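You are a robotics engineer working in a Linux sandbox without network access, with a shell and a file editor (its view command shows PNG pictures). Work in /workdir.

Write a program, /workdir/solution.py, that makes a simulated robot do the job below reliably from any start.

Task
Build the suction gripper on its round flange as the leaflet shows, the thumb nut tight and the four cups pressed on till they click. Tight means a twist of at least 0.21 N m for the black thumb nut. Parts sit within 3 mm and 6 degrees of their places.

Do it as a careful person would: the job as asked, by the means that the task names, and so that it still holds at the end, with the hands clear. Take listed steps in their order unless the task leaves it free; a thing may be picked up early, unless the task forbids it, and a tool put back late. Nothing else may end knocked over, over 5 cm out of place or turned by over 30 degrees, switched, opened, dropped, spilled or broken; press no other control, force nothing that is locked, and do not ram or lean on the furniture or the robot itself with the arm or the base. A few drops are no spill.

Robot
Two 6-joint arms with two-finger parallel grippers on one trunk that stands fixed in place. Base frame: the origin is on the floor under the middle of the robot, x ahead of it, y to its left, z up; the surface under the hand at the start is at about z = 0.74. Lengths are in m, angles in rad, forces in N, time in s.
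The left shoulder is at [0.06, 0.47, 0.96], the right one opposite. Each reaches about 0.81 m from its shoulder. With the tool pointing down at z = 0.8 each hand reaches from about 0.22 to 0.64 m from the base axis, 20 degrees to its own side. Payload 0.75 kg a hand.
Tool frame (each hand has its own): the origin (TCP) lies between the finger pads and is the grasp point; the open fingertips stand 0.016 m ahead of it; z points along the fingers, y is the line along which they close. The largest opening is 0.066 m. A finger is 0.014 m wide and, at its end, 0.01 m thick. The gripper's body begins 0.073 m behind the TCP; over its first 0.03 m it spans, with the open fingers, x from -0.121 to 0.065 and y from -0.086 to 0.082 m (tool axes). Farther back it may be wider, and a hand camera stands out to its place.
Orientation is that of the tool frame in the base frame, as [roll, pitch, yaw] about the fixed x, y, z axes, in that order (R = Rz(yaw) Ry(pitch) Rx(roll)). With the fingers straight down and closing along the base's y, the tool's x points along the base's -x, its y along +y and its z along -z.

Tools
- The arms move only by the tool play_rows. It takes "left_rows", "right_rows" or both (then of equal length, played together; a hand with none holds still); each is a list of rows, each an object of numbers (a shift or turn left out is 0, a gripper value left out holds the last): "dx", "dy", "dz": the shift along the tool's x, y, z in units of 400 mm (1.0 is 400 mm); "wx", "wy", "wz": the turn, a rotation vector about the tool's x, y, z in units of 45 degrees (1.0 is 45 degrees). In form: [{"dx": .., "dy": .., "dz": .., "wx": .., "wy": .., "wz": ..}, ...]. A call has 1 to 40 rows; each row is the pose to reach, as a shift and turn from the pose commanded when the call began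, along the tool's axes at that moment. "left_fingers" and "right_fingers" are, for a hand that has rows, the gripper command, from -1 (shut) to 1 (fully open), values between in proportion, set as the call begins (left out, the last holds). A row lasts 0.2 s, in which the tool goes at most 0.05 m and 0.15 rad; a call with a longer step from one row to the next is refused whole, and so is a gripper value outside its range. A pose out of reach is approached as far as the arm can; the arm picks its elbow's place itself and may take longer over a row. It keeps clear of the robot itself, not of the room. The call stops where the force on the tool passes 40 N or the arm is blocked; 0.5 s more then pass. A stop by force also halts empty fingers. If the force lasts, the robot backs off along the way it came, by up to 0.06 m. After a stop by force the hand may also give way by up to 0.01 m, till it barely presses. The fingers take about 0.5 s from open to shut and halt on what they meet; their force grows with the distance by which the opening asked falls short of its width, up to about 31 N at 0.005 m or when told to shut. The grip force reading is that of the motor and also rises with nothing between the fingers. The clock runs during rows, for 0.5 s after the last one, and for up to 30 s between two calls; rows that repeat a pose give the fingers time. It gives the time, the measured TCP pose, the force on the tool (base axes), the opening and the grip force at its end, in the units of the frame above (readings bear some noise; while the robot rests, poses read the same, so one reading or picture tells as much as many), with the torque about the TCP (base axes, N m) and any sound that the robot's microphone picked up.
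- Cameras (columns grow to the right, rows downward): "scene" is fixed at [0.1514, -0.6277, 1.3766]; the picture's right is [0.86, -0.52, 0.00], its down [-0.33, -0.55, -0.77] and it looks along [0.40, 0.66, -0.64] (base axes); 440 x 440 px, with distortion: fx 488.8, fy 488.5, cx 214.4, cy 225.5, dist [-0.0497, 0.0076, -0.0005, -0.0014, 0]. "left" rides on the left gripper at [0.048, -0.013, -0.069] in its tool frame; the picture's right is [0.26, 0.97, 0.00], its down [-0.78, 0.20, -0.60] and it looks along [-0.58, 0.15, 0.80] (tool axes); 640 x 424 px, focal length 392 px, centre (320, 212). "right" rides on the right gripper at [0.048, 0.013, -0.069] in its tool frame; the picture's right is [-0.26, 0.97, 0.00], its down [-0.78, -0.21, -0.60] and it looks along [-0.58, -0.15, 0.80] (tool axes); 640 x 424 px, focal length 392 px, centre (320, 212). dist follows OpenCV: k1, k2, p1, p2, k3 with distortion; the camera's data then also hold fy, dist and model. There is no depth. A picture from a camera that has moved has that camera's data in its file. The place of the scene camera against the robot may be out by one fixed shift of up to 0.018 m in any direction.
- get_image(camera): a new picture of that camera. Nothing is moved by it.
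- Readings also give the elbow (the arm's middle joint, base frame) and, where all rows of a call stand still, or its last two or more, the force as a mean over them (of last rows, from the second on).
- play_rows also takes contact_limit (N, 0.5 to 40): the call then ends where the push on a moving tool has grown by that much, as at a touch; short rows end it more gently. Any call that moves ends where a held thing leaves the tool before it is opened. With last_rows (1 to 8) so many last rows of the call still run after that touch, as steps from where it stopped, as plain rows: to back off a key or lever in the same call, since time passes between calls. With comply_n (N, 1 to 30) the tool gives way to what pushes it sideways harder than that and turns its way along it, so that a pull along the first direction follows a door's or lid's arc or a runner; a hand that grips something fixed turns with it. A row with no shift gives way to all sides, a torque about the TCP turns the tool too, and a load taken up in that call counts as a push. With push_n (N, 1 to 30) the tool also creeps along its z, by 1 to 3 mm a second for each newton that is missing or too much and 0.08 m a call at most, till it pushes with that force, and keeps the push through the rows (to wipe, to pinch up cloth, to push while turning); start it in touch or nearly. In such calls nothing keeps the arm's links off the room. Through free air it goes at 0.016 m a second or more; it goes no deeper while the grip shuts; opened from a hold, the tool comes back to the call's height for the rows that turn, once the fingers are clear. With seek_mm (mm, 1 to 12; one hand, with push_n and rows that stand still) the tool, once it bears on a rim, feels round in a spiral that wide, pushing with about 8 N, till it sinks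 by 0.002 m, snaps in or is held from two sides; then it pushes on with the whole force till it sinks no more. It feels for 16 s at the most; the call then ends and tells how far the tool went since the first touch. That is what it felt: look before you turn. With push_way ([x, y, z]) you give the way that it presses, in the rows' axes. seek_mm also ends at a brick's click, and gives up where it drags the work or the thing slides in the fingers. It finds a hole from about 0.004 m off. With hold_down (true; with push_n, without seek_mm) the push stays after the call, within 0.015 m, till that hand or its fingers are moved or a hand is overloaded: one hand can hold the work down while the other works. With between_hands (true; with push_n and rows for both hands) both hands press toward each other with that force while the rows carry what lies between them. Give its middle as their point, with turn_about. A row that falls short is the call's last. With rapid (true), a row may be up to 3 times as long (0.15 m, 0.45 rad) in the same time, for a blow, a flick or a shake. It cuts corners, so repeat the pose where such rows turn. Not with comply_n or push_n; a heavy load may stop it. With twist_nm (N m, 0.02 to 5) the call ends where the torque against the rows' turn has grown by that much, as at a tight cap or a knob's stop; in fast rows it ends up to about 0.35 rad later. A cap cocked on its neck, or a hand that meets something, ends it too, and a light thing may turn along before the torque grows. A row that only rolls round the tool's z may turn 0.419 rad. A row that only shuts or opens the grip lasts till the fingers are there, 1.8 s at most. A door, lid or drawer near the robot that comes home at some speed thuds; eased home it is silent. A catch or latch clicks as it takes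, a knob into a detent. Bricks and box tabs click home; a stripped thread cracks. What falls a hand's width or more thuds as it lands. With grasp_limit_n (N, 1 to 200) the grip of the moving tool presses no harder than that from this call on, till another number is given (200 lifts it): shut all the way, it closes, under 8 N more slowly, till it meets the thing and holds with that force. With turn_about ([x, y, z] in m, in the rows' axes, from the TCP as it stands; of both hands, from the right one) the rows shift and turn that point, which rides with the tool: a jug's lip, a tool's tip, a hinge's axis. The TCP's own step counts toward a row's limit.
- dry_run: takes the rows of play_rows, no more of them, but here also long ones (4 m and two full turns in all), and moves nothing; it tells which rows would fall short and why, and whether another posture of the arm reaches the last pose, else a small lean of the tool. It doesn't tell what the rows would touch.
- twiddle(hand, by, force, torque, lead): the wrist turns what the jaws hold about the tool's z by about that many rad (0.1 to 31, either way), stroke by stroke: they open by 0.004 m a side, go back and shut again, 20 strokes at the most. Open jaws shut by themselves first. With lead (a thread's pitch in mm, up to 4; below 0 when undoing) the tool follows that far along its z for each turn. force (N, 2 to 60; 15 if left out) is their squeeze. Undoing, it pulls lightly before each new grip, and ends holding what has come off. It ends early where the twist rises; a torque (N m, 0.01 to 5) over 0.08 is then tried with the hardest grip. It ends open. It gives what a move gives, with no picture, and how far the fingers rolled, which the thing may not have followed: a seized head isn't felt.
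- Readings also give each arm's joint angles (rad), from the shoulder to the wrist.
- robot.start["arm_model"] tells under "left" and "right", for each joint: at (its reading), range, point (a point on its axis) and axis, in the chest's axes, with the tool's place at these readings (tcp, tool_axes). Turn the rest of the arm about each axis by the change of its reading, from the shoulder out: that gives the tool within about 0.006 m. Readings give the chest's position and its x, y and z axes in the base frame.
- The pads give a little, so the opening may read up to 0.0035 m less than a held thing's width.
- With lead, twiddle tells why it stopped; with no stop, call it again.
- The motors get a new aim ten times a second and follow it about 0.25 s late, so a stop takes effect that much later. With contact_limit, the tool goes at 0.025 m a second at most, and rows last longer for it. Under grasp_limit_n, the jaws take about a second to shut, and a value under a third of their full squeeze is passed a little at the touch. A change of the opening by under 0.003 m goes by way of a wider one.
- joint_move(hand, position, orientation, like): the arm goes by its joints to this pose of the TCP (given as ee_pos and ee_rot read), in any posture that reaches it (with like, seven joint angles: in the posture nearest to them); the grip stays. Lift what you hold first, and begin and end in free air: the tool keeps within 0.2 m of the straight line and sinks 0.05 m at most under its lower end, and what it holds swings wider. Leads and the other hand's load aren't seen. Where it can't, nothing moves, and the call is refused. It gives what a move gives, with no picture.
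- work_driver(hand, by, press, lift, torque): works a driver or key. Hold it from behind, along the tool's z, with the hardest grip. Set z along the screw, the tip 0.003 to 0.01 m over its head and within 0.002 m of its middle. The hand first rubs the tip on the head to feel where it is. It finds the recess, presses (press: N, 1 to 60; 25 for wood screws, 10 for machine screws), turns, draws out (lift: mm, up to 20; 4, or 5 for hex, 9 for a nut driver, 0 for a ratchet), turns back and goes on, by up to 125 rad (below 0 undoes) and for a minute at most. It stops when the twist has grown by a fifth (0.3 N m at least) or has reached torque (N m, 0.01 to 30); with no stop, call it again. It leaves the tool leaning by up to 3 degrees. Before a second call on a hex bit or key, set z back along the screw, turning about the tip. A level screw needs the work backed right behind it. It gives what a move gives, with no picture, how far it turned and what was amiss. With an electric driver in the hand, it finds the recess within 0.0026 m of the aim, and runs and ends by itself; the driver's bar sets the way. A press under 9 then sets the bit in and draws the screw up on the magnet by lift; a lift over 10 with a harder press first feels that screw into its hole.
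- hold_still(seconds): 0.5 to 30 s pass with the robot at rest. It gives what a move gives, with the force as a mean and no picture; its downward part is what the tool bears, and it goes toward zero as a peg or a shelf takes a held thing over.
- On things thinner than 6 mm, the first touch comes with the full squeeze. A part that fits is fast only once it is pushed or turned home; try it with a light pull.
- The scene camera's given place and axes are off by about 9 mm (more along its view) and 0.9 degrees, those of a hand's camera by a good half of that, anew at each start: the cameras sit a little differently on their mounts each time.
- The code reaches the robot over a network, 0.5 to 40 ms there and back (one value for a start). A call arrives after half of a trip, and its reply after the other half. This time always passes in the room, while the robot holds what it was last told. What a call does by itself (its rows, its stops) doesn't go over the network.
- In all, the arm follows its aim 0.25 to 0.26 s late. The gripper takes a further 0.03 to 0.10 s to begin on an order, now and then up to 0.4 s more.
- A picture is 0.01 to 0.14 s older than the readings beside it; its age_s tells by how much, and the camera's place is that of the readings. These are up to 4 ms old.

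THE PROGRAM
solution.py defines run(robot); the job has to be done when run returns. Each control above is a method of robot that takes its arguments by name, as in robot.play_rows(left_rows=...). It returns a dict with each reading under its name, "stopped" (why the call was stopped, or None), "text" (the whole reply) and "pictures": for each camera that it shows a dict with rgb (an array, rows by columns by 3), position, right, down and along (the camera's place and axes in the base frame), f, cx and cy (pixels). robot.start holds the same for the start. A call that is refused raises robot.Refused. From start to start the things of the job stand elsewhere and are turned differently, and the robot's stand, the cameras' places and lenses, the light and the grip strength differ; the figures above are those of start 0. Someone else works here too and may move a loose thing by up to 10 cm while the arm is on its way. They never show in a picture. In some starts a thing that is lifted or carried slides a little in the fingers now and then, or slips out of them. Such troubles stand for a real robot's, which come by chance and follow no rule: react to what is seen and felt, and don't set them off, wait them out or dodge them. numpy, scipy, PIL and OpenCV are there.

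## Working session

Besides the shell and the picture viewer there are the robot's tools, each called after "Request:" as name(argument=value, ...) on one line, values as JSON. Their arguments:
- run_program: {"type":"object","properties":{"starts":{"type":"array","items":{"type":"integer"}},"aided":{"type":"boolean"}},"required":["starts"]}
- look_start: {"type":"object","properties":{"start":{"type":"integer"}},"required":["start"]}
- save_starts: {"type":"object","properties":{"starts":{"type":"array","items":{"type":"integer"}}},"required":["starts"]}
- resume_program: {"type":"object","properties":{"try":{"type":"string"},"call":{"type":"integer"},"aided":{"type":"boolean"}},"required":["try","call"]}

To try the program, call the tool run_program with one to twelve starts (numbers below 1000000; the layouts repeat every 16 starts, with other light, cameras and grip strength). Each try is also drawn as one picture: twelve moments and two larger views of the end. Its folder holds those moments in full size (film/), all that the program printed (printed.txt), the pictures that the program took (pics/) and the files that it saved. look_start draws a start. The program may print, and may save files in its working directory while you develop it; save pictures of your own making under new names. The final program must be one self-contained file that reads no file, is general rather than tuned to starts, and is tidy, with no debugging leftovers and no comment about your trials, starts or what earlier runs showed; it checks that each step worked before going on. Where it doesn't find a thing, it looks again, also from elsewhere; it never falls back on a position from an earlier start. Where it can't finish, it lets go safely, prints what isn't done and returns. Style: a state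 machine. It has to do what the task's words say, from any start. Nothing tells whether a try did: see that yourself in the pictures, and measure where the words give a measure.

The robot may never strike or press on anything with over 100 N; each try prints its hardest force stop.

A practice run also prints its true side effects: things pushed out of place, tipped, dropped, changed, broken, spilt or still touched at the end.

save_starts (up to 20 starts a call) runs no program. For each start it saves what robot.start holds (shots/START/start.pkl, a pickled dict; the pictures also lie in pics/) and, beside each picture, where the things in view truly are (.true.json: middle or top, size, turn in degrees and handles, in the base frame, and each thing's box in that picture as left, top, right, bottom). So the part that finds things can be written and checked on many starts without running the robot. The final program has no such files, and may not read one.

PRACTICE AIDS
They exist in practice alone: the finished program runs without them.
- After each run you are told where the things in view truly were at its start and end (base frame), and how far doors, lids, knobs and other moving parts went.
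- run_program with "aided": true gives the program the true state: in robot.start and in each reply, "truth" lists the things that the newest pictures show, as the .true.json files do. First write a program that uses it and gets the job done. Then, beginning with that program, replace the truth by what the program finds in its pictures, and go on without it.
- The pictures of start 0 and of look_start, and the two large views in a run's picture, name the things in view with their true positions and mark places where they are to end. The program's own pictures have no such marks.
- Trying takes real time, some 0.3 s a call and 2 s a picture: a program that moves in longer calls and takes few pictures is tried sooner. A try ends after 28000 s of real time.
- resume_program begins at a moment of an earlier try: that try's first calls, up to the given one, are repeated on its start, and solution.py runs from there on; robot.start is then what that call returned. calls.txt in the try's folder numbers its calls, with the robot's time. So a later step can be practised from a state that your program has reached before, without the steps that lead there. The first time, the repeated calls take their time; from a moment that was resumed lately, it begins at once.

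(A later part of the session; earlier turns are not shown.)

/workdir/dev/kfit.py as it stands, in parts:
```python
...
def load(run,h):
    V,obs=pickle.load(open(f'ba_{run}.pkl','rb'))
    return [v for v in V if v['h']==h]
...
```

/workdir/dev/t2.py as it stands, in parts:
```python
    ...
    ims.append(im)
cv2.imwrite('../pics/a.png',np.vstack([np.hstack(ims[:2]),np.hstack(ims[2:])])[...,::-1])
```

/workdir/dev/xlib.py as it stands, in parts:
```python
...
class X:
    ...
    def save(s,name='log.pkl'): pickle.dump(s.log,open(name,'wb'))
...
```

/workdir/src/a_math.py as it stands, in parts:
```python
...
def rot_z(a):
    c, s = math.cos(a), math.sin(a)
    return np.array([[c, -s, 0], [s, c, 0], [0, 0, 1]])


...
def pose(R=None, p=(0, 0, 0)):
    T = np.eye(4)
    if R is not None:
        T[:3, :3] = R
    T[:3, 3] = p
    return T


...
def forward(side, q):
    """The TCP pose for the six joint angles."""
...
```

Request:
run_program(starts=[16,19,21,22,23,26,27,28,29,30,31])

```text
start 16: the program ran to its end; ended at 136 s after 92 calls; force stops 0; side effects: none; picture: runs/008_start16/film.png
truly, at the start (base frame, m): gripper flange middle [0.464, 0.042, 0.777], turned -102.0 degrees; dowel pin middle [0.417, -0.292, 0.755], turned -21.0 degrees; dowel pin middle [0.367, 0.148, 0.755], turned -88.0 degrees; red gasket middle [0.277, -0.048, 0.742], turned 83.0 degrees; blue cup frame middle [0.497, 0.248, 0.758], turned 140.0 degrees; thick washer middle [0.314, -0.261, 0.742], turned 4.0 degrees; black thumb nut middle [0.361, 0.089, 0.747], turned 141.0 degrees; orange suction cup middle [0.292, -0.131, 0.754], turned 72.0 degrees; orange suction cup middle [0.632, -0.184, 0.754], turned 180.0 degrees; orange suction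 cup middle [0.315, -0.192, 0.754], turned -63.0 degrees; orange suction cup middle [0.364, -0.026, 0.754], turned -50.0 degrees; wooden rest block middle [0.325, 0.2, 0.747], turned -90.0 degrees; wooden parts board middle [0.435, -0.175, 0.749], turned -90.0 degrees
truly, at the end (base frame, m): gripper flange middle [0.464, 0.042, 0.777], turned -102.0 degrees; dowel pin middle [0.417, -0.292, 0.755], turned -21.0 degrees; dowel pin middle [0.367, 0.148, 0.755], turned -88.0 degrees; red gasket middle [0.277, -0.048, 0.742], turned 83.0 degrees; blue cup frame middle [0.497, 0.248, 0.758], turned 140.0 degrees; thick washer middle [0.314, -0.261, 0.742], turned 4.0 degrees; black thumb nut middle [0.361, 0.089, 0.747], turned 141.0 degrees; orange suction cup middle [0.292, -0.131, 0.754], turned 72.0 degrees; orange suction cup middle [0.632, -0.184, 0.754], turned 180.0 degrees; orange suction cup middle [0.315, -0.192, 0.754], turned -63.0 degrees; orange suction cup middle [0.364, -0.026, 0.754], turned -50.0 degrees; wooden parts board middle [0.435, -0.175, 0.749], turned -90.0 degrees; red mushroom head middle [0.345, 0.56, 0.754], turned -90.0 degrees; wooden rest block middle [0.325, 0.2, 0.747], turned -90.0 degrees; white fuse middle [0.47, 0.573, 0.765], turned -90.0 degrees; orange lamp lens middle [0.31, 0.63, 0.751], turned -90.0 degrees

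start 19: the program ran to its end; ended at 134 s after 92 calls; force stops 0; side effects: none; picture: runs/008_start19/film.png
truly, at the start (base frame, m): gripper flange middle [0.404, 0.001, 0.777], turned -177.0 degrees; dowel pin middle [0.382, -0.104, 0.755], turned -137.0 degrees; dowel pin middle [0.589, -0.25, 0.755], turned 22.0 degrees; red gasket middle [0.338, 0.144, 0.751], turned -100.0 degrees; blue cup frame middle [0.503, 0.241, 0.758], turned -11.0 degrees; thick washer middle [0.402, -0.246, 0.742], turned 174.0 degrees; black thumb nut middle [0.533, -0.062, 0.747], turned 109.0 degrees; orange suction cup middle [0.439, 0.111, 0.754], turned -55.0 degrees; orange suction cup middle [0.541, 0.001, 0.754], turned -153.0 degrees; orange suction cup middle [0.511, 0.118, 0.754], turned 31.0 degrees; orange suction cup middle [0.338, -0.172, 0.754], turned -159.0 degrees; wooden rest block middle [0.371, 0.15, 0.747], turned -88.0 degrees; wooden parts board middle [0.485, -0.225, 0.749], turned -90.0 degrees; red mushroom head middle [0.395, 0.51, 0.754], turned -90.0 degrees
truly, at the end (base frame, m): gripper flange middle [0.404, 0.001, 0.777], turned -177.0 degrees; dowel pin middle [0.382, -0.104, 0.755], turned -137.0 degrees; dowel pin middle [0.589, -0.25, 0.755], turned 22.0 degrees; red gasket middle [0.338, 0.144, 0.751], turned -100.0 degrees; blue cup frame middle [0.503, 0.241, 0.758], turned -11.0 degrees; thick washer middle [0.402, -0.246, 0.742], turned 174.0 degrees; black thumb nut middle [0.533, -0.062, 0.747], turned 109.0 degrees; orange suction cup middle [0.439, 0.111, 0.754], turned -55.0 degrees; orange suction cup middle [0.541, 0.001, 0.754], turned -153.0 degrees; orange suction cup middle [0.511,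 0.118, 0.754], turned 31.0 degrees; orange suction cup middle [0.338, -0.172, 0.754], turned -159.0 degrees; red mushroom head middle [0.395, 0.51, 0.754], turned -90.0 degrees; wooden rest block middle [0.371, 0.15, 0.747], turned -88.0 degrees; wooden parts board middle [0.485, -0.225, 0.749], turned -90.0 degrees; orange lamp lens middle [0.36, 0.58, 0.751], turned -90.0 degrees; grey fuse cap middle [0.43, 0.58, 0.754], turned -90.0 degrees

start 21: the program ran to its end; ended at 134 s after 92 calls; force stops 0; side effects: none; picture: runs/008_start21/film.png
truly, at the start (base frame, m): gripper flange middle [0.518, -0.06, 0.777], turned -108.0 degrees; dowel pin middle [0.256, -0.041, 0.755], turned -92.0 degrees; dowel pin middle [0.369, -0.063, 0.755], turned -111.0 degrees; red gasket middle [0.323, 0.197, 0.742], turned -13.0 degrees; blue cup frame middle [0.539, 0.142, 0.758], turned 38.0 degrees; thick washer middle [0.392, -0.414, 0.742], turned 61.0 degrees; black thumb nut middle [0.407, 0.0, 0.747], turned -123.0 degrees; orange suction cup middle [0.503, -0.308, 0.762], turned -83.0 degrees; orange suction cup middle [0.268, -0.187, 0.754], turned -127.0 degrees; orange suction cup middle [0.343, -0.21, 0.754], turned -124.0 degrees; orange suction cup middle [0.318, -0.109, 0.754], turned 148.0 degrees; wooden rest block middle [0.325, 0.1, 0.747], turned -90.0 degrees; wooden parts board middle [0.459, -0.245, 0.749], turned -90.0 degrees; red mushroom head middle [0.345, 0.46, 0.754], turned -90.0 degrees
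truly, at the end (base frame, m): gripper flange middle [0.518, -0.06, 0.777], turned -108.0 degrees; dowel pin middle [0.256, -0.041, 0.755], turned -92.0 degrees; dowel pin middle [0.369, -0.063, 0.755], turned -111.0 degrees; red gasket middle [0.323, 0.197, 0.742], turned -13.0 degrees; blue cup frame middle [0.539, 0.142, 0.758], turned 38.0 degrees; thick washer middle [0.392, -0.414, 0.742], turned 61.0 degrees; black thumb nut middle [0.407, 0.0, 0.747], turned -123.0 degrees; orange suction cup middle [0.503, -0.308, 0.762], turned -83.0 degrees; orange suction cup middle [0.268, -0.187, 0.754], turned -127.0 degrees; orange suction cup middle [0.343, -0.21, 0.754], turned -124.0 degrees; orange suction cup middle [0.318, -0.109, 0.754], turned 148.0 degrees; red mushroom head middle [0.345, 0.46, 0.754], turned -90.0 degrees; wooden rest block middle [0.325, 0.1, 0.747], turned -90.0 degrees; wooden parts board middle [0.459, -0.245, 0.749], turned -90.0 degrees; orange lamp lens middle [0.31, 0.53, 0.751], turned -90.0 degrees; grey fuse cap middle [0.38, 0.53, 0.754], turned -90.0 degrees

start 22: the program ran to its end; ended at 138 s after 92 calls; force stops 0; side effects: none; picture: runs/008_start22/film.png
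truly, at the start (base frame, m): gripper flange middle [0.541, 0.206, 0.777], turned 13.0 degrees; dowel pin middle [0.39, 0.094, 0.755], turned -127.0 degrees; dowel pin middle [0.419, 0.003, 0.755], turned 134.0 degrees; red gasket middle [0.297, 0.267, 0.742], turned 6.0 degrees; blue cup frame middle [0.554, 0.009, 0.758], turned -31.0 degrees; thick washer middle [0.553, -0.172, 0.742], turned 5.0 degrees; black thumb nut middle [0.305, -0.158, 0.747], turned 154.0 degrees; orange suction cup middle [0.428, -0.165, 0.762], turned 93.0 degrees; orange suction cup middle [0.293, -0.255, 0.754], turned -33.0 degrees; orange suction cup middle [0.376, -0.031, 0.754], turned 60.0 degrees; orange suction cup middle [0.404, -0.048, 0.76], turned 4.0 degrees; wooden rest block middle [0.325, 0.2, 0.747], turned -90.0 degrees; wooden parts board middle [0.426, -0.193, 0.749], turned -85.0 degrees
truly, at the end (base frame, m): gripper flange middle [0.541, 0.206, 0.777], turned 13.0 degrees; dowel pin middle [0.39, 0.094, 0.755], turned -127.0 degrees; dowel pin middle [0.419, 0.003, 0.755], turned 134.0 degrees; red gasket middle [0.297, 0.267, 0.742], turned 6.0 degrees; blue cup frame middle [0.554, 0.009, 0.758], turned -31.0 degrees; thick washer middle [0.553, -0.172, 0.742], turned 5.0 degrees; black thumb nut middle [0.305, -0.158, 0.747], turned 154.0 degrees; orange suction cup middle [0.428, -0.165, 0.762], turned 93.0 degrees; orange suction cup middle [0.293, -0.255, 0.754], turned -33.0 degrees; orange suction cup middle [0.376, -0.031, 0.754], turned 60.0 degrees; orange suction cup middle [0.404, -0.048, 0.76], turned 4.0 degrees; wooden rest block middle [0.325, 0.2, 0.747], turned -90.0 degrees; wooden parts board middle [0.426, -0.193, 0.749], turned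 -85.0 degrees; new element middle [0.395, -0.59, 0.767], turned -90.0 degrees

start 23: the program ran to its end; ended at 137 s after 92 calls; force stops 0; side effects: none; picture: runs/008_start23/film.png
truly, at the start (base frame, m): gripper flange middle [0.435, 0.165, 0.777], turned -120.0 degrees; dowel pin middle [0.414, 0.071, 0.755], turned 80.0 degrees; dowel pin middle [0.508, -0.124, 0.763], turned -15.0 degrees; red gasket middle [0.361, 0.396, 0.742], turned 30.0 degrees; blue cup frame middle [0.52, 0.355, 0.758], turned -149.0 degrees; thick washer middle [0.386, -0.153, 0.742], turned 45.0 degrees; black thumb nut middle [0.32, 0.089, 0.747], turned 102.0 degrees; orange suction cup middle [0.63, -0.106, 0.754], turned 20.0 degrees; orange suction cup middle [0.309, 0.01, 0.754], turned 72.0 degrees; orange suction cup middle [0.326, -0.106, 0.754], turned -36.0 degrees; orange suction cup middle [0.577, 0.196, 0.754], turned 129.0 degrees; wooden rest block middle [0.375, 0.3, 0.747], turned -90.0 degrees; wooden parts board middle [0.451, -0.078, 0.749], turned -83.0 degrees; red mushroom head middle [0.395, 0.66, 0.754], turned -90.0 degrees
truly, at the end (base frame, m): gripper flange middle [0.435, 0.165, 0.777], turned -120.0 degrees; dowel pin middle [0.414, 0.071, 0.755], turned 80.0 degrees; dowel pin middle [0.508, -0.124, 0.763], turned -15.0 degrees; red gasket middle [0.361, 0.396, 0.742], turned 30.0 degrees; blue cup frame middle [0.52, 0.355, 0.758], turned -149.0 degrees; thick washer middle [0.386, -0.153, 0.742], turned 45.0 degrees; black thumb nut middle [0.32, 0.089, 0.747], turned 102.0 degrees; orange suction cup middle [0.63, -0.106, 0.754], turned 20.0 degrees; orange suction cup middle [0.309, 0.01, 0.754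], turned 72.0 degrees; orange suction cup middle [0.577, 0.196, 0.754], turned 129.0 degrees; wooden parts board middle [0.451, -0.078, 0.749], turned -83.0 degrees; new element middle [0.445, -0.49, 0.767], turned -90.0 degrees; wooden rest block middle [0.375, 0.3, 0.747], turned -90.0 degrees; clogged element middle [0.485, -0.64, 0.799], turned -90.0 degrees

start 26: the program ran to its end; ended at 135 s after 92 calls; force stops 0; side effects: none; picture: runs/008_start26/film.png
truly, at the start (base frame, m): gripper flange middle [0.372, 0.171, 0.777], turned -179.0 degrees; dowel pin middle [0.481, -0.029, 0.763], turned -157.0 degrees; dowel pin middle [0.428, -0.194, 0.763], turned -172.0 degrees; red gasket middle [0.381, 0.386, 0.742], turned -58.0 degrees; blue cup frame middle [0.543, 0.352, 0.758], turned 141.0 degrees; thick washer middle [0.379, 0.084, 0.742], turned 113.0 degrees; black thumb nut middle [0.292, -0.178, 0.747], turned -37.0 degrees; orange suction cup middle [0.384, 0.283, 0.754], turned 175.0 degrees; orange suction cup middle [0.28, -0.032, 0.754], turned 71.0 degrees; orange suction cup middle [0.297, 0.082, 0.754], turned 14.0 degrees; orange suction cup middle [0.545, 0.125, 0.754], turned -74.0 degrees; wooden rest block middle [0.325, 0.3, 0.747], turned -90.0 degrees; wooden parts board middle [0.421, -0.099, 0.749], turned -91.0 degrees; gripper leaflet middle [0.771, 0.13, 0.873], turned -83.0 degrees; red mushroom head middle [0.345, 0.66, 0.754], turned -90.0 degrees; white fuse middle [0.47, 0.673, 0.765], turned -90.0 degrees
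truly, at the end (base frame, m): gripper flange middle [0.372, 0.171, 0.777], turned -179.0 degrees; dowel pin middle [0.481, -0.029, 0.763], turned -157.0 degrees; dowel pin middle [0.428, -0.194, 0.763], turned -172.0 degrees; red gasket middle [0.381, 0.386, 0.742], turned -58.0 degrees; blue cup frame middle [0.543, 0.352, 0.758], turned 141.0 degrees; thick washer middle [0.379, 0.084, 0.742], turned 113.0 degrees; black thumb nut middle [0.292, -0.178, 0.747], turned -37.0 degrees; orange suction cup middle [0.384, 0.283, 0.754], turned 175.0 degrees; orange suction cup middle [0.28, -0.032, 0.754], turned 71.0 degrees; orange suction cup middle [0.297, 0.082, 0.754], turned 14.0 degrees; orange suction cup middle [0.545, 0.125, 0.754], turned -74.0 degrees; wooden parts board middle [0.421, -0.099, 0.749], turned -91.0 degrees; wooden rest block middle [0.325, 0.3, 0.747], turned -90.0 degrees; red mushroom head middle [0.345, 0.66, 0.754], turned -90.0 degrees; white fuse middle [0.47, 0.673, 0.765], turned -90.0 degrees; white fuse middle [0.47, 0.713, 0.765], turned -90.0 degrees

start 27: the program ran to its end; ended at 137 s after 92 calls; force stops 0; side effects: none; picture: runs/008_start27/film.png
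truly, at the start (base frame, m): gripper flange middle [0.239, 0.049, 0.777], turned 83.0 degrees; dowel pin middle [0.282, -0.079, 0.755], turned 68.0 degrees; dowel pin middle [0.454, -0.015, 0.755], turned 129.0 degrees; red gasket middle [0.27, 0.209, 0.752], turned -90.0 degrees; blue cup frame middle [0.408, 0.174, 0.758], turned -69.0 degrees; thick washer middle [0.449, -0.367, 0.742], turned 28.0 degrees; black thumb nut middle [0.557, -0.108, 0.747], turned -29.0 degrees; orange suction cup middle [0.262, -0.237, 0.754], turned -46.0 degrees; orange suction cup middle [0.376, -0.08, 0.754], turned -46.0 degrees; orange suction cup middle [0.409, 0.059, 0.754], turned -171.0 degrees; orange suction cup middle [0.381, 0.001, 0.754], turned 171.0 degrees; wooden parts board middle [0.385, -0.225, 0.749], turned -90.0 degrees; wooden rest block middle [0.238, 0.185, 0.747], turned -110.0 degrees
truly, at the end (base frame, m): gripper flange middle [0.239, 0.049, 0.777], turned 83.0 degrees; dowel pin middle [0.282, -0.079, 0.755], turned 68.0 degrees; dowel pin middle [0.454, -0.015, 0.755], turned 129.0 degrees; red gasket middle [0.27, 0.209, 0.752], turned -90.0 degrees; blue cup frame middle [0.408, 0.174, 0.758], turned -69.0 degrees; thick washer middle [0.449, -0.367, 0.742], turned 28.0 degrees; black thumb nut middle [0.557, -0.108, 0.747], turned -29.0 degrees; orange suction cup middle [0.262, -0.237, 0.754], turned -46.0 degrees; orange suction cup middle [0.376, -0.08, 0.754], turned -46.0 degrees; orange suction cup middle [0.409, 0.059, 0.754], turned -171.0 degrees; orange suction cup middle [0.381, 0.001, 0.754], turned 171.0 degrees; wooden parts board middle [0.385, -0.225, 0.749], turned -90.0 degrees; red mushroom head middle [0.295, 0.51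, 0.754], turned -90.0 degrees; white fuse middle [0.42, 0.523, 0.765], turned -90.0 degrees; wooden rest block middle [0.238, 0.185, 0.747], turned -110.0 degrees; grey fuse cap middle [0.33, 0.58, 0.754], turned -90.0 degrees

start 28: the program ran to its end; ended at 135 s after 92 calls; force stops 0; side effects: none; picture: runs/008_start28/film.png
truly, at the start (base frame, m): gripper flange middle [0.534, 0.337, 0.777], turned 159.0 degrees; dowel pin middle [0.325, -0.157, 0.755], turned -13.0 degrees; dowel pin middle [0.461, -0.059, 0.763], turned -41.0 degrees; red gasket middle [0.415, 0.157, 0.742], turned 38.0 degrees; blue cup frame middle [0.569, 0.182, 0.758], turned 80.0 degrees; thick washer middle [0.307, -0.009, 0.742], turned -151.0 degrees; black thumb nut middle [0.496, 0.051, 0.747], turned -100.0 degrees; orange suction cup middle [0.351, 0.067, 0.754], turned -96.0 degrees; orange suction cup middle [0.437, 0.042, 0.754], turned -35.0 degrees; orange suction cup middle [0.582, 0.023, 0.754], turned -101.0 degrees; orange suction cup middle [0.414, -0.04, 0.762], turned 67.0 degrees; wooden parts board middle [0.462, -0.12, 0.749], turned -95.0 degrees; wooden rest block middle [0.375, 0.25, 0.747], turned -90.0 degrees
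truly, at the end (base frame, m): gripper flange middle [0.534, 0.337, 0.777], turned 159.0 degrees; dowel pin middle [0.325, -0.157, 0.755], turned -13.0 degrees; dowel pin middle [0.461, -0.059, 0.763], turned -41.0 degrees; red gasket middle [0.415, 0.157, 0.742], turned 38.0 degrees; blue cup frame middle [0.569, 0.182, 0.758], turned 80.0 degrees; thick washer middle [0.307, -0.009, 0.742], turned -151.0 degrees; black thumb nut middle [0.496, 0.051, 0.747], turned -100.0 degrees; orange suction cup middle [0.351, 0.067, 0.754], turned -96.0 degrees; orange suction cup middle [0.437, 0.042, 0.754], turned -35.0 degrees; orange suction cup middle [0.582, 0.023, 0.754], turned -101.0 degrees; orange suction cup middle [0.414, -0.04, 0.762], turned 67.0 degrees; wooden parts board middle [0.462, -0.12, 0.749], turned -95.0 degrees; wooden rest block middle [0.375, 0.25, 0.747], turned -90.0 degrees; red mushroom head middle [0.395, 0.61, 0.754], turned -90.0 degrees

start 29: the program ran to its end; ended at 134 s after 92 calls; force stops 0; side effects: none; picture: runs/008_start29/film.png
truly, at the start (base frame, m): gripper flange middle [0.455, -0.01, 0.777], turned -90.0 degrees; dowel pin middle [0.362, -0.074, 0.755], turned -78.0 degrees; dowel pin middle [0.579, -0.095, 0.755], turned -23.0 degrees; red gasket middle [0.347, 0.015, 0.742], turned -15.0 degrees; blue cup frame middle [0.489, 0.165, 0.758], turned 84.0 degrees; thick washer middle [0.49, -0.09, 0.742], turned -93.0 degrees; black thumb nut middle [0.309, -0.287, 0.747], turned -98.0 degrees; orange suction cup middle [0.559, -0.026, 0.754], turned -152.0 degrees; orange suction cup middle [0.457, -0.306, 0.762], turned -41.0 degrees; orange suction cup middle [0.572, -0.332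, 0.754], turned -98.0 degrees; orange suction cup middle [0.596, -0.244, 0.754], turned -129.0 degrees; wooden rest block middle [0.375, 0.15, 0.747], turned -90.0 degrees; wooden parts board middle [0.447, -0.243, 0.749], turned -104.0 degrees
truly, at the end (base frame, m): gripper flange middle [0.455, -0.01, 0.777], turned -90.0 degrees; dowel pin middle [0.579, -0.095, 0.755], turned -23.0 degrees; red gasket middle [0.347, 0.015, 0.742], turned -15.0 degrees; blue cup frame middle [0.489, 0.165, 0.758], turned 84.0 degrees; thick washer middle [0.49, -0.09, 0.742], turned -93.0 degrees; black thumb nut middle [0.309, -0.287, 0.747], turned -98.0 degrees; orange suction cup middle [0.559, -0.026, 0.754], turned -152.0 degrees; orange suction cup middle [0.457, -0.306, 0.762], turned -41.0 degrees; orange suction cup middle [0.572, -0.332, 0.754], turned -98.0 degrees; orange suction cup middle [0.596, -0.244, 0.754], turned -129.0 degrees; wooden rest block middle [0.375, 0.15, 0.747], turned -90.0 degrees; wooden parts board middle [0.447, -0.243, 0.749], turned -104.0 degrees; new element middle [0.445, -0.64, 0.767], turned -90.0 degrees

start 30: the program ran to its end; ended at 138 s after 92 calls; force stops 0; side effects: none; picture: runs/008_start30/film.png
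truly, at the start (base frame, m): gripper flange middle [0.402, 0.155, 0.777], turned -12.0 degrees; dowel pin middle [0.496, 0.157, 0.755], turned -103.0 degrees; dowel pin middle [0.519, 0.106, 0.755], turned -121.0 degrees; red gasket middle [0.285, 0.134, 0.742], turned -55.0 degrees; blue cup frame middle [0.442, 0.313, 0.758], turned -15.0 degrees; thick washer middle [0.292, 0.025, 0.742], turned -159.0 degrees; black thumb nut middle [0.293, -0.143, 0.747], turned -124.0 degrees; orange suction cup middle [0.305, 0.23, 0.754], turned 77.0 degrees; orange suction cup middle [0.355, -0.06, 0.753], turned 34.0 degrees; orange suction cup middle [0.498, -0.261, 0.754], turned 136.0 degrees; orange suction cup middle [0.527, 0.066, 0.754], turned 6.0 degrees; wooden rest block middle [0.325, 0.3, 0.747], turned -90.0 degrees; wooden parts board middle [0.431, -0.08, 0.749], turned -93.0 degrees; gripper leaflet middle [0.692, 0.143, 0.873], turned -99.0 degrees
truly, at the end (base frame, m): gripper flange middle [0.402, 0.155, 0.777], turned -12.0 degrees; dowel pin middle [0.496, 0.157, 0.755], turned -103.0 degrees; dowel pin middle [0.519, 0.106, 0.755], turned -121.0 degrees; red gasket middle [0.285, 0.134, 0.742], turned -55.0 degrees; blue cup frame middle [0.442, 0.313, 0.758], turned -15.0 degrees; thick washer middle [0.292, 0.025, 0.742], turned -159.0 degrees; orange suction cup middle [0.305, 0.23, 0.754], turned 77.0 degrees; orange suction cup middle [0.355, -0.06, 0.753], turned 34.0 degrees; orange suction cup middle [0.498, -0.261, 0.754], turned 136.0 degrees; orange suction cup middle [0.527, 0.066, 0.754], turned 6.0 degrees; wooden parts board middle [0.431, -0.08, 0.749], turned -93.0 degrees; wooden rest block middle [0.325, 0.3, 0.747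], turned -90.0 degrees; red mushroom head middle [0.345, 0.66, 0.754], turned -90.0 degrees; white fuse middle [0.47, 0.673, 0.765], turned -90.0 degrees; gripper leaflet middle [0.692, 0.143, 0.873], turned -99.0 degrees; new element middle [0.395, -0.49, 0.767], turned -90.0 degrees

start 31: the program ran to its end; ended at 136 s after 92 calls; force stops 0; side effects: none; picture: runs/008_start31/film.png
truly, at the start (base frame, m): gripper flange middle [0.552, 0.065, 0.777], turned -172.0 degrees; dowel pin middle [0.269, 0.136, 0.755], turned -31.0 degrees; dowel pin middle [0.42, 0.112, 0.755], turned -50.0 degrees; red gasket middle [0.297, -0.019, 0.742], turned -140.0 degrees; blue cup frame middle [0.563, 0.327, 0.758], turned 166.0 degrees; thick washer middle [0.347, -0.187, 0.742], turned 158.0 degrees; black thumb nut middle [0.463, 0.191, 0.747], turned -109.0 degrees; orange suction cup middle [0.369, -0.249, 0.754], turned 161.0 degrees; orange suction cup middle [0.566, -0.096, 0.754], turned -100.0 degrees; orange suction cup middle [0.36, 0.058, 0.754], turned 77.0 degrees; orange suction cup middle [0.482, -0.297, 0.754], turned -180.0 degrees; wooden rest block middle [0.325, 0.25, 0.747], turned -90.0 degrees; wooden parts board middle [0.435, -0.125, 0.749], turned -90.0 degrees
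truly, at the end (base frame, m): gripper flange middle [0.552, 0.065, 0.777], turned -172.0 degrees; dowel pin middle [0.269, 0.136, 0.755], turned -31.0 degrees; dowel pin middle [0.42, 0.112, 0.755], turned -50.0 degrees; red gasket middle [0.297, -0.019, 0.742], turned -140.0 degrees; blue cup frame middle [0.563, 0.327, 0.758], turned 166.0 degrees; thick washer middle [0.347, -0.187, 0.742], turned 158.0 degrees; black thumb nut middle [0.463, 0.191, 0.747], turned -109.0 degrees; orange suction cup middle [0.369, -0.249, 0.754], turned 161.0 degrees; orange suction cup middle [0.566, -0.096, 0.754], turned -100.0 degrees; orange suction cup middle [0.36, 0.058, 0.754], turned 77.0 degrees; orange suction cup middle [0.482, -0.297, 0.754], turned -180.0 degrees; wooden parts board middle [0.435, -0.125, 0.749], turned -90.0 degrees; wooden rest block middle [0.325, 0.25, 0.747], turned -90.0 degrees; red mushroom head middle [0.345, 0.61, 0.754], turned -90.0 degrees; white fuse middle [0.47, 0.623, 0.765], turned -90.0 degrees; grey fuse cap middle [0.38, 0.68, 0.754], turned -90.0 degrees
```

```bash
cd /workdir; export OMP_NUM_THREADS=1 OPENBLAS_NUM_THREADS=1; cat > dev/fr1.py <<'E'
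from core import *
import matplotlib; matplotlib.use('Agg'); import matplotlib.pyplot as plt
fig,ax=plt.subplots(7,4,figsize=(18,14))
for c,st in enumerate((16,21,26,29)):
    L=[l for l in pickle.load(open(f'../runs/008_start{st}/fric.pkl','rb')) if l[0] not in('start','survey')]
    A=np.array([l[2] for l in L]);Q=np.array([l[3] for l in L]);F=np.array([l[4] for l in L])
    n=len(L)//2
    for j in range(6):
        for k in(0,1):
            s=slice(k*n,k*n+n); ax[j,c].plot(np.arange(n)+k*n,(A[s,j]-A[k*n+1,j])*1000,'.-',c='b'); ax[j,c].plot(np.arange(n)+k*n,(Q[s,j]-A[k*n+1,j])*1000,'.-',c='r')
        ax[j,c].grid(); ax[j,c].set_ylim(-50,50)
    ax[6,c].plot(F); ax[6,c].grid()
    ax[0,c].set_title(str([int(norm(forward(L[0][1],A[i])[:2,3]-SHOULDER[L[0][1]][:2])) for i in(0,n)]))
plt.tight_layout(); plt.savefig('../pics/a.png',dpi=80)
E
cd dev; python3 fr1.py
```

```text
Traceback (most recent call last):
  File "/workdir/dev/fr1.py", line 2, in <module>
    import matplotlib; matplotlib.use('Agg'); import matplotlib.pyplot as plt
    ^^^^^^^^^^^^^^^^^
ModuleNotFoundError: No module named 'matplotlib'
```

View /workdir/pics/a.png

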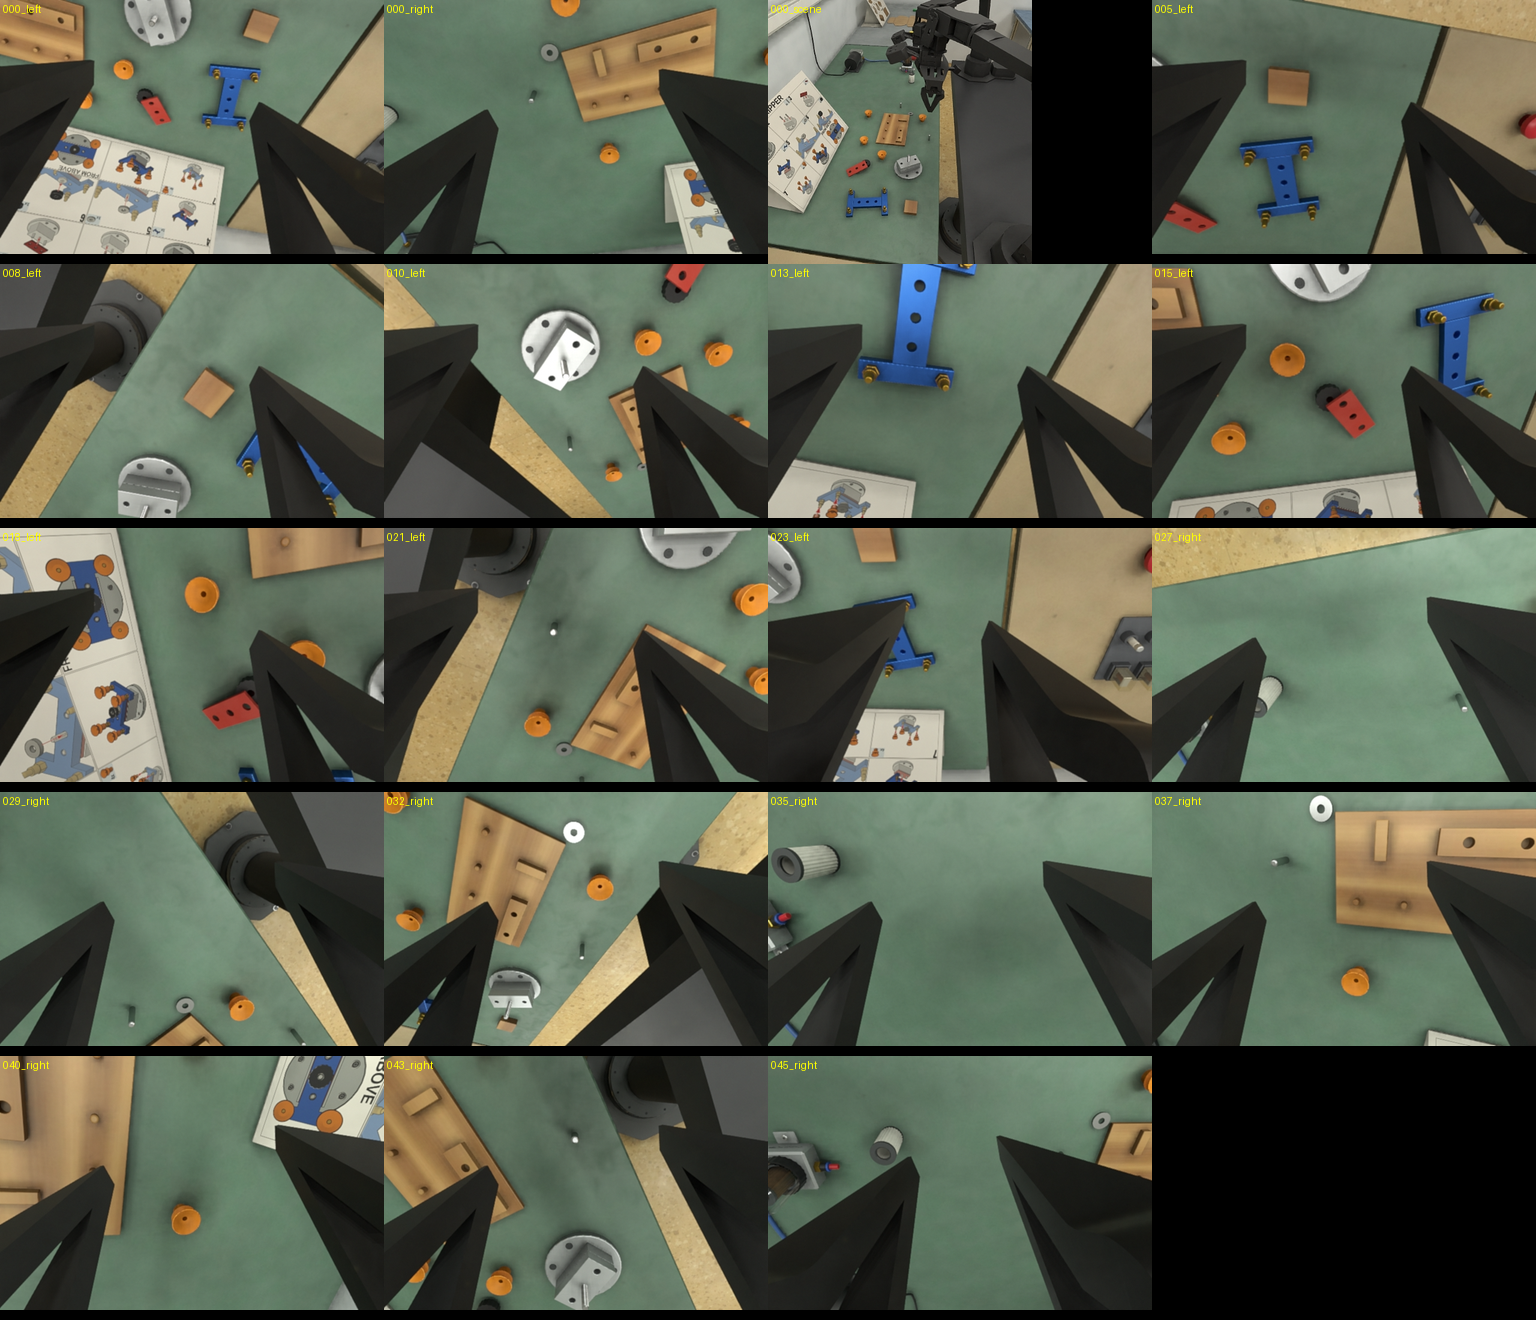

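```bash
cd /workdir/dev; export OMP_NUM_THREADS=1 OPENBLAS_NUM_THREADS=1; cat > fr1.py <<'E'
from core import *
for st in(21,):
    L=[l for l in pickle.load(open(f'../runs/008_start{st}/fric.pkl','rb')) if l[0] not in('start','survey')]
    for l in L:
        if l[0]=='high': q0=l[2]; print(st,'reach',int(norm(forward(l[1],l[2])[:2,3]-SHOULDER[l[1]][:2])))
        print('%6s'%l[0],*['%4.0f/%3.0f'%x for x in zip((l[3]-q0)*1000,(l[2]-l[3])*1000)],l[4].round(0))
for st in(16,19,22,23,26,27,28,29,30,31):
    L=[l for l in pickle.load(open(f'../runs/008_start{st}/fric.pkl','rb')) if l[0] not in('start','survey')]
    for k in(0,28):
        g=lambda i:((L[k+i][2]-L[k+i][3])*1000)
        print(st,L[0][1][0],int(norm(forward(L[k][1],L[k][2])[:2,3]-SHOULDER[L[k][1]][:2])),'dn',g(6)[[1,2,4]].round(0),'hold',g(7)[[1,2,4]].round(0),'up',g(14)[[1,2,4]].round(0),'j+',g(19).round(0),'j-',g(26).round(0))
E
python3 fr1.py
```

```text
21 reach 331
  high   -1/  1  -15/ 15   13/-13    5/ -5   -0/  0   -1/  1 [-3. -1. -1.]
down30   -1/  1   36/  9   53/  3    8/ -8 -104/  3   -9/  9 [1. 0. 1.]
 down3   -1/  1   40/ 10   57/  4    9/ -9 -115/  4   -9/  9 [-0.  1.  1.]
 down3   -1/  1   43/ 13   63/  2    9/ -9 -124/  2   -9/  9 [0. 0. 2.]
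 down3   -1/  1   50/ 11   67/  4    8/ -8 -132/  1   -7/  7 [0. 1. 2.]
 down3   -1/  1   56/ 10   68/  8    8/ -8 -140/ -2   -7/  7 [-1.  1.  1.]
 down3   -3/  3   60/ 11   74/  6    9/ -9 -152/ -0  -10/ 10 [0. 0. 1.]
  hold   -3/  3   61/ 11   76/  4   10/-10 -152/  0  -13/ 13 [1. 1. 1.]
   up5   -2/  2   60/  3   78/ -5    9/ -9 -139/  5  -11/ 11 [-1. -1. -2.]
   up5   -3/  3   60/ -6   71/ -7    9/ -9 -121/  3  -11/ 11 [-1. -1. -2.]
   up5   -3/  3   61/-16   60/ -5   10/-10 -104/  3  -12/ 12 [-1.  0. -3.]
   up5   -3/  3   55/-17   55/ -8   10/-10  -92/  8  -12/ 12 [ 1. -0. -4.]
   up5   -3/  3   46/-17   46/ -8    9/ -9  -73/  6  -11/ 11 [-0.  1. -2.]
   up5   -3/  3   35/-13   41/-12   10/-10  -58/  7  -11/ 11 [ 1.  1. -3.]
   up5   -3/  3   29/-15   27/ -7   10/-10  -38/  4  -11/ 11 [-0.  0. -3.]
    j1   -4/  7   26/-12   26/ -2   10/ -4  -35/  7   -3/  9 [ 3.  1. -1.]
    j1   -3/  9   26/-12   26/  3   20/ -8  -24/  3    3/  9 [ 2. -0. -2.]
    j1    1/  8   24/-10   33/  2   23/ -5  -24/  8    4/ 14 [2. 1. 0.]
    j1    2/ 10   25/-11   36/  4   32/ -8  -20/ 10   10/ 14 [ 3.  1. -0.]
    j1   10/  5   24/-10   43/  1   35/ -5  -10/  6   24/  6 [3. 1. 0.]
   j-1   10/  2   24/-10   43/ -3   35/-11   -9/ -1   15/  9 [-0.  0. -1.]
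   j-1   10/ -1   25/-11   41/ -6   25/ -7  -20/  4   17/  1 [ 0. -1. -1.]
   j-1    7/ -1   24/-10   40/-10   25/-13  -24/  3    4/  8 [ 0. -1. -2.]
   j-1    6/ -3   23/ -9   36/-12   18/-12  -29/  2    3/  3 [-0.  0. -2.]
   j-1    4/ -4   23/ -9   26/ -6   13/-13  -33/ -1    2/ -2 [-1. -0. -2.]
   j-1   -1/ -2   22/ -8   24/ -9    7/-13  -39/ -1   -8/  2 [ 0. -0. -2.]
   j-1   -7/  1   23/ -9   14/ -5    2/-14  -41/ -5  -20/  8 [-1.  0. -1.]
  hold   -7/  1   22/ -8   12/ -2    1/-13  -41/ -5  -19/  7 [-0.  0. -1.]
21 reach 461
  high   -2/  2  -12/ 12   18/-18   -4/  4  -11/ 11    2/ -2 [-3. -4. -0.]
down30   -1/  1   22/  7   49/  7   -3/  3  -82/ -4    1/ -1 [1. 1. 2.]
 down3   -1/  1   23/ 10   61/  1   -3/  3  -94/ -0    2/ -2 [2. 0. 1.]
 down3   -1/  1   27/  9   61/  6   -2/  2 -101/ -3    1/ -1 [0. 1. 1.]
 down3   -0/  0   29/ 11   65/  6   -3/  3 -105/ -6   -0/  0 [0. 0. 2.]
 down3   -1/  1   36/  8   67/ 10   -3/  3 -113/ -7   -1/  1 [0. 2. 2.]
 down3   -1/  1   37/ 11   73/  8   -2/  2 -123/ -6   -1/  1 [-0.  0.  1.]
  hold   -1/  1   38/  9   75/  6   -1/  1 -123/ -6   -1/  1 [0. 0. 1.]
   up5   -0/  0   39/  2   73/ -0   -3/  3 -112/ -3   -0/  0 [-2. -3. -0.]
   up5   -1/  1   38/ -3   68/ -3   -2/  2 -102/  1   -1/  1 [-3. -3. -1.]
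   up5   -1/  1   39/ -9   56/  0   -1/  1  -84/ -2   -1/  1 [-1. -3. -2.]
   up5   -0/  0   39/-15   44/  4   -3/  3  -68/ -4   -0/  0 [-2. -2. -1.]
   up5   -1/  1   39/-20   37/  2   -1/  1  -56/ -2   -2/  2 [-2. -1. -2.]
   up5   -1/  1   39/-25   32/ -2   -2/  2  -40/ -3    0/ -0 [ 0. -0. -3.]
   up5   -1/  1   35/-26   26/ -6   -2/  2  -31/  2    0/ -0 [-0. -0. -3.]
    j1    0/  3   32/-23   26/ -0    4/  2  -29/  6    5/  1 [ 3.  3. -1.]
    j1    0/  6   29/-20   28/  2    7/  5  -19/  1    5/  7 [ 1.  2. -2.]
    j1    6/  3   30/-20   30/  5   14/  4  -11/ -0   17/  1 [ 3.  4. -0.]
    j1    9/  3   29/-20   35/  5   18/  6   -7/  2   20/  4 [ 2.  3. -0.]
    j1   12/  3   28/-19   39/  6   23/  7    1/ -1   31/ -1 [ 3.  3. -0.]
   j-1   12/  0   27/-18   40/  1   24/  0   -1/ -4   21/  3 [ 1.  2. -1.]
   j-1   12/ -3   27/-18   38/ -3   19/ -1   -8/ -3   23/ -5 [ 1.  0. -1.]
   j-1    8/ -2   27/-18   37/ -7   13/ -1  -10/ -8   11/  1 [-0. -1. -1.]
   j-1    5/ -2   28/-19   29/ -4   10/ -4  -17/ -6   10/ -4 [-0. -1. -1.]
   j-1    2/ -2   28/-19   18/  2   -4/  4  -18/-11    1/ -1 [-1. -1. -1.]
   j-1    0/ -3   26/-17   16/ -1   -9/  3  -27/ -8   -1/ -5 [-1.  0. -2.]
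   j-1   -1/ -5   26/-17   13/ -3  -12/  0  -32/ -9   -9/ -3 [-0. -1. -2.]
  hold   -2/ -4   25/-16   11/ -1  -13/  1  -33/ -8   -9/ -3 [-1. -1. -1.]
16 r 311 dn [8. 5. 3.] hold [7. 3. 5.] up [-22.  -9.   8.] j+ [  5. -13.  -1. -10.   8.  17.] j- [  4.  -9.  -6. -20.   0.  15.]
16 r 503 dn [14.  6. -4.] hold [14.  3. -1.] up [-18.  -5.   5.] j+ [  3. -16.  13.   1.  -1.   5.] j- [  0. -16.   3.  -4.  -7.  -3.]
19 r 256 dn [15.  6. -1.] hold [15.  3. -1.] up [-11. -12.   8.] j+ [ 3. -9.  2. -8.  4.  9.] j- [  2.  -8.  -7. -11.  -0.   3.]
19 r 475 dn [ 9. 12. -9.] hold [ 7. 11. -9.] up [-28.   0.  -3.] j+ [  3. -25.  13.   5.  -3.   1.] j- [ -3. -23.  -2.   1.  -3.  -6.]
22 l 306 dn [ 9. 11. -8.] hold [ 9.  9. -7.] up [-10.  -8.  -3.] j+ [-2. -7.  6. 11.  6. -3.] j- [ -7.  -6.  -5.   8.  -7. -13.]
22 l 529 dn [ 9.  8. -7.] hold [10.  3. -4.] up [-15.   3.  -6.] j+ [  4. -15.   6.  -1.   1.   3.] j- [ -1. -12.  -6. -10.  -6.  -1.]
23 l 313 dn [11.  8. -5.] hold [10.  6. -5.] up [-19.  -8.   4.] j+ [  0. -15.   6.   3.   3.   1.] j- [ -4. -13.  -5.   2.  -6.  -7.]
23 l 495 dn [7. 4. 0.] hold [6. 2. 0.] up [-27.  -6.   1.] j+ [  3. -25.  12.  -6.  -4.   7.] j- [ -3. -23.   4. -10. -13.  -1.]
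26 r 318 dn [14.  8. -3.] hold [14.  5.  0.] up [-10. -18.  16.] j+ [  3. -10.   6.   1.   6.   8.] j- [ 1. -7. -7. -5. -1.  1.]
26 r 542 dn [ 9.  8. -8.] hold [ 8.  6. -8.] up [-10.   4.  -6.] j+ [ 5. -9. 13.  2.  0.  7.] j- [ -7.  -9.   6.   5. -16.  -7.]
27 r 365 dn [12.  8. -4.] hold [13.  4. -1.] up [-19.  -7.   7.] j+ [  1. -17.   7.   3.   4.   5.] j- [ -2. -15.  -9.  -4.  -0.  -3.]
27 r 495 dn [ 9.  7. -6.] hold [ 6.  9. -9.] up [-24.  -5.   2.] j+ [  2. -23.   8.   7.   5.   3.] j- [ -2. -21.  -1.   4.  -9.  -1.]
28 r 262 dn [11.  6. -1.] hold [11.  4. -1.] up [-11.  -9.   7.] j+ [ 11.  -5.   2. -13.  10.  20.] j- [  9.  -2.  -9. -26.  -5.  21.]
28 r 430 dn [20. -1.  3.] hold [19. -2.  2.] up [-17. -13.  10.] j+ [  3. -15.   4.   1.   5.   8.] j- [ -3. -12.  -7.  -4.  -4.   2.]
29 l 325 dn [15.  4. -4.] hold [15.  2. -3.] up [-12. -15.   7.] j+ [ -5.  -7.   0.  18.   9. -10.] j- [ -5.  -7.  -3.  11.  -7. -11.]
29 l 471 dn [16.  3. -0.] hold [15.  2. -1.] up [-22. -11.   6.] j+ [ -0. -18.   3.   7.   1.  -4.] j- [ -5. -16. -13.   5.   2. -12.]
30 r 266 dn [12.  2.  4.] hold [11.  0.  5.] up [-16.  -6.   3.] j+ [  3. -13.  11.  -8.   5.  13.] j- [  2. -11.  -7. -13.   4.   7.]
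30 r 468 dn [16.  4. -3.] hold [13.  4. -2.] up [-23.  -9.   3.] j+ [  3. -21.  -2.   6.   3.   9.] j- [ -1. -17.  -7.  -1.  -4.  -5.]
31 r 272 dn [16.  5.  0.] hold [14.  4.  1.] up [-14.  -9.   7.] j+ [ 9. -8.  8. -6.  4. 15.] j- [  2.  -8.  -6. -11.  -4.   5.]
31 r 544 dn [10. 11. -5.] hold [10.  7. -3.] up [-10.  -0.   1.] j+ [ 1. -9.  8.  8.  3.  2.] j- [ -6. -10.  -0.   3.  -2.  -1.]
```

```bash
cd /workdir/dev; export OMP_NUM_THREADS=1 OPENBLAS_NUM_THREADS=1; cat > fr1.py <<'E'
from core import *
R=[]
for st in(16,19,21,22,23,26,27,28,29,30,31):
    A=pickle.load(open(f'../runs/008_start{st}/fric.pkl','rb'))
    L=[l for l in A if l[0] not in('start','survey')]; h=L[0][1]
    S=forward(h,[l for l in A if l[0]=='start' and l[1]==h][0][2]); D=pose(DOWN,S[:3,3])@inv(S)
    for k in(0,28):
        out=[]
        for l in L[k:k+28]:
            C=D@forward(h,l[2]); T=forward(h,l[3]); g=gap(C,T); Rz=rot_z(-l[3][0]); out.append(np.r_[Rz@g[:3],Rz@g[3:]*1000])
        out=np.array(out); R.append(out)
        if st in(21,26,28,29): print(st,int(norm(T[:2,3]-SHOULDER[h][:2])),'rad',out[1:8,0].round(1),'tan',out[1:8,1].round(1),'z',out[1:8,2].round(1))
R=np.array(R); print('dn mean',R[:,2:7].mean((0,1)),'between',R[:,2:7].mean(1).std(0),'within',R[:,2:7].std(1).mean(0))
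print('up',R[:,14].mean(0),R[:,14].std(0)); print('j+',R[:,17:20].mean((0,1)),R[:,17:20].mean(1).std(0),R[:,17:20].std(1).mean(0)); print('j-',R[:,24:27].mean((0,1)),R[:,24:27].mean(1).std(0),R[:,24:27].std(1).mean(0))
print('hold',(R[:,7]-R[:,6]).mean(0),(R[:,7]-R[:,6]).std(0))
E
python3 fr1.py
```

```text
21 335 rad [0.8 1.2 0.6 0.7 1.5 1.4 0.7] tan [ 0.3  0.4  0.3  0.4  0.2 -0.1 -0.2] z [5.3 5.8 6.3 6.1 6.7 6.8 6. ]
21 464 rad [ 0.2 -0.8  0.  -0.4  0.3  0.1 -0.5] tan [-1.1 -0.9 -0.8 -0.8 -1.  -0.7 -0.5] z [4.9 4.3 5.3 6.1 5.8 6.4 5.3]
26 322 rad [0.9 1.3 1.9 2.4 1.9 1.6 1.1] tan [-1.1 -1.1 -1.2 -1.  -1.1 -1.1 -1.3] z [7.6 7.2 7.8 8.2 8.1 8.2 7.3]
26 545 rad [-0.7 -1.3 -0.7  0.1 -0.8 -0.7 -1.2] tan [2.6 2.8 2.4 2.2 1.7 1.7 1.3] z [7.8 6.8 6.5 5.5 5.7 5.9 4.9]
28 265 rad [1.7 1.5 1.2 0.8 1.6 1.5 0.6] tan [0.3 0.9 0.8 0.4 0.8 0.7 0.7] z [9.  9.2 9.5 9.3 9.7 9.2 8.4]
28 433 rad [ 1.1  1.   0.8  0.1 -0.1  0.1 -0.6] tan [-1.2 -0.9 -1.  -1.1 -1.1 -0.9 -0.9] z [11.1 10.2 10.7  9.9 10.5 10.   8.9]
29 329 rad [ 0.   1.2  0.5  0.3  0.6  0.2 -0.6] tan [-0.6 -0.2 -0.3 -0.2 -0.  -0.   0.2] z [9.3 9.2 9.1 9.1 9.6 9.5 8.6]
29 474 rad [ 0.  -0.6 -0.7 -0.5 -0.2 -0.1 -0.6] tan [ 0.6  0.7  0.2  0.2  0.5  0.3 -0. ] z [8.2 9.  8.  9.1 9.  9.  8. ]
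dn mean [ 0.59  -0.232  7.256  0.424 -3.901 -0.373] between [0.903 0.905 1.554 3.032 4.091 2.178] within [0.343 0.15  0.316 0.352 0.939 0.355]
up [-3.281 -0.14  -8.149  0.574 31.925  0.159] [0.87  0.637 4.346 3.243 6.398 2.13 ]
j+ [ 0.686 -1.419 -3.453 -1.666 16.356  0.877] [0.99  0.623 4.298 3.288 7.319 1.451] [0.406 0.263 0.504 1.289 1.692 2.088]
j- [-3.826  1.335 -5.619  2.558 32.867 -1.151] [0.732 0.625 3.965 3.52  5.774 1.963] [0.474 0.296 0.537 1.534 1.776 1.894]
hold [-0.571  0.077 -1.027  0.077  2.257  0.094] [0.171 0.206 0.27  0.797 1.231 0.801]
```

```bash
cd /workdir; ls runs/008_start21/film | head -20; python3 -c "
from PIL import Image
import glob
fs=sorted(glob.glob('runs/008_start21/film/*'))
print(Image.open(fs[0]).size)
ims=[Image.open(f).convert('RGB') for f in (fs[1],fs[3],fs[5],fs[-1])]
w,h=ims[0].size
W=Image.new('RGB',(2*w,2*h))
for i,m in enumerate(ims): W.paste(m.resize((w,h)),(w*(i%2),h*(i//2)))
W.save('pics/a.png')"
```

```text
00_0s.png
01_12s.png
02_27s.png
03_41s.png
04_53s.png
05_65s.png
06_77s.png
07_88s.png
08_102s.png
09_114s.png
10_127s.png
11_134s.png
(640, 400)
```

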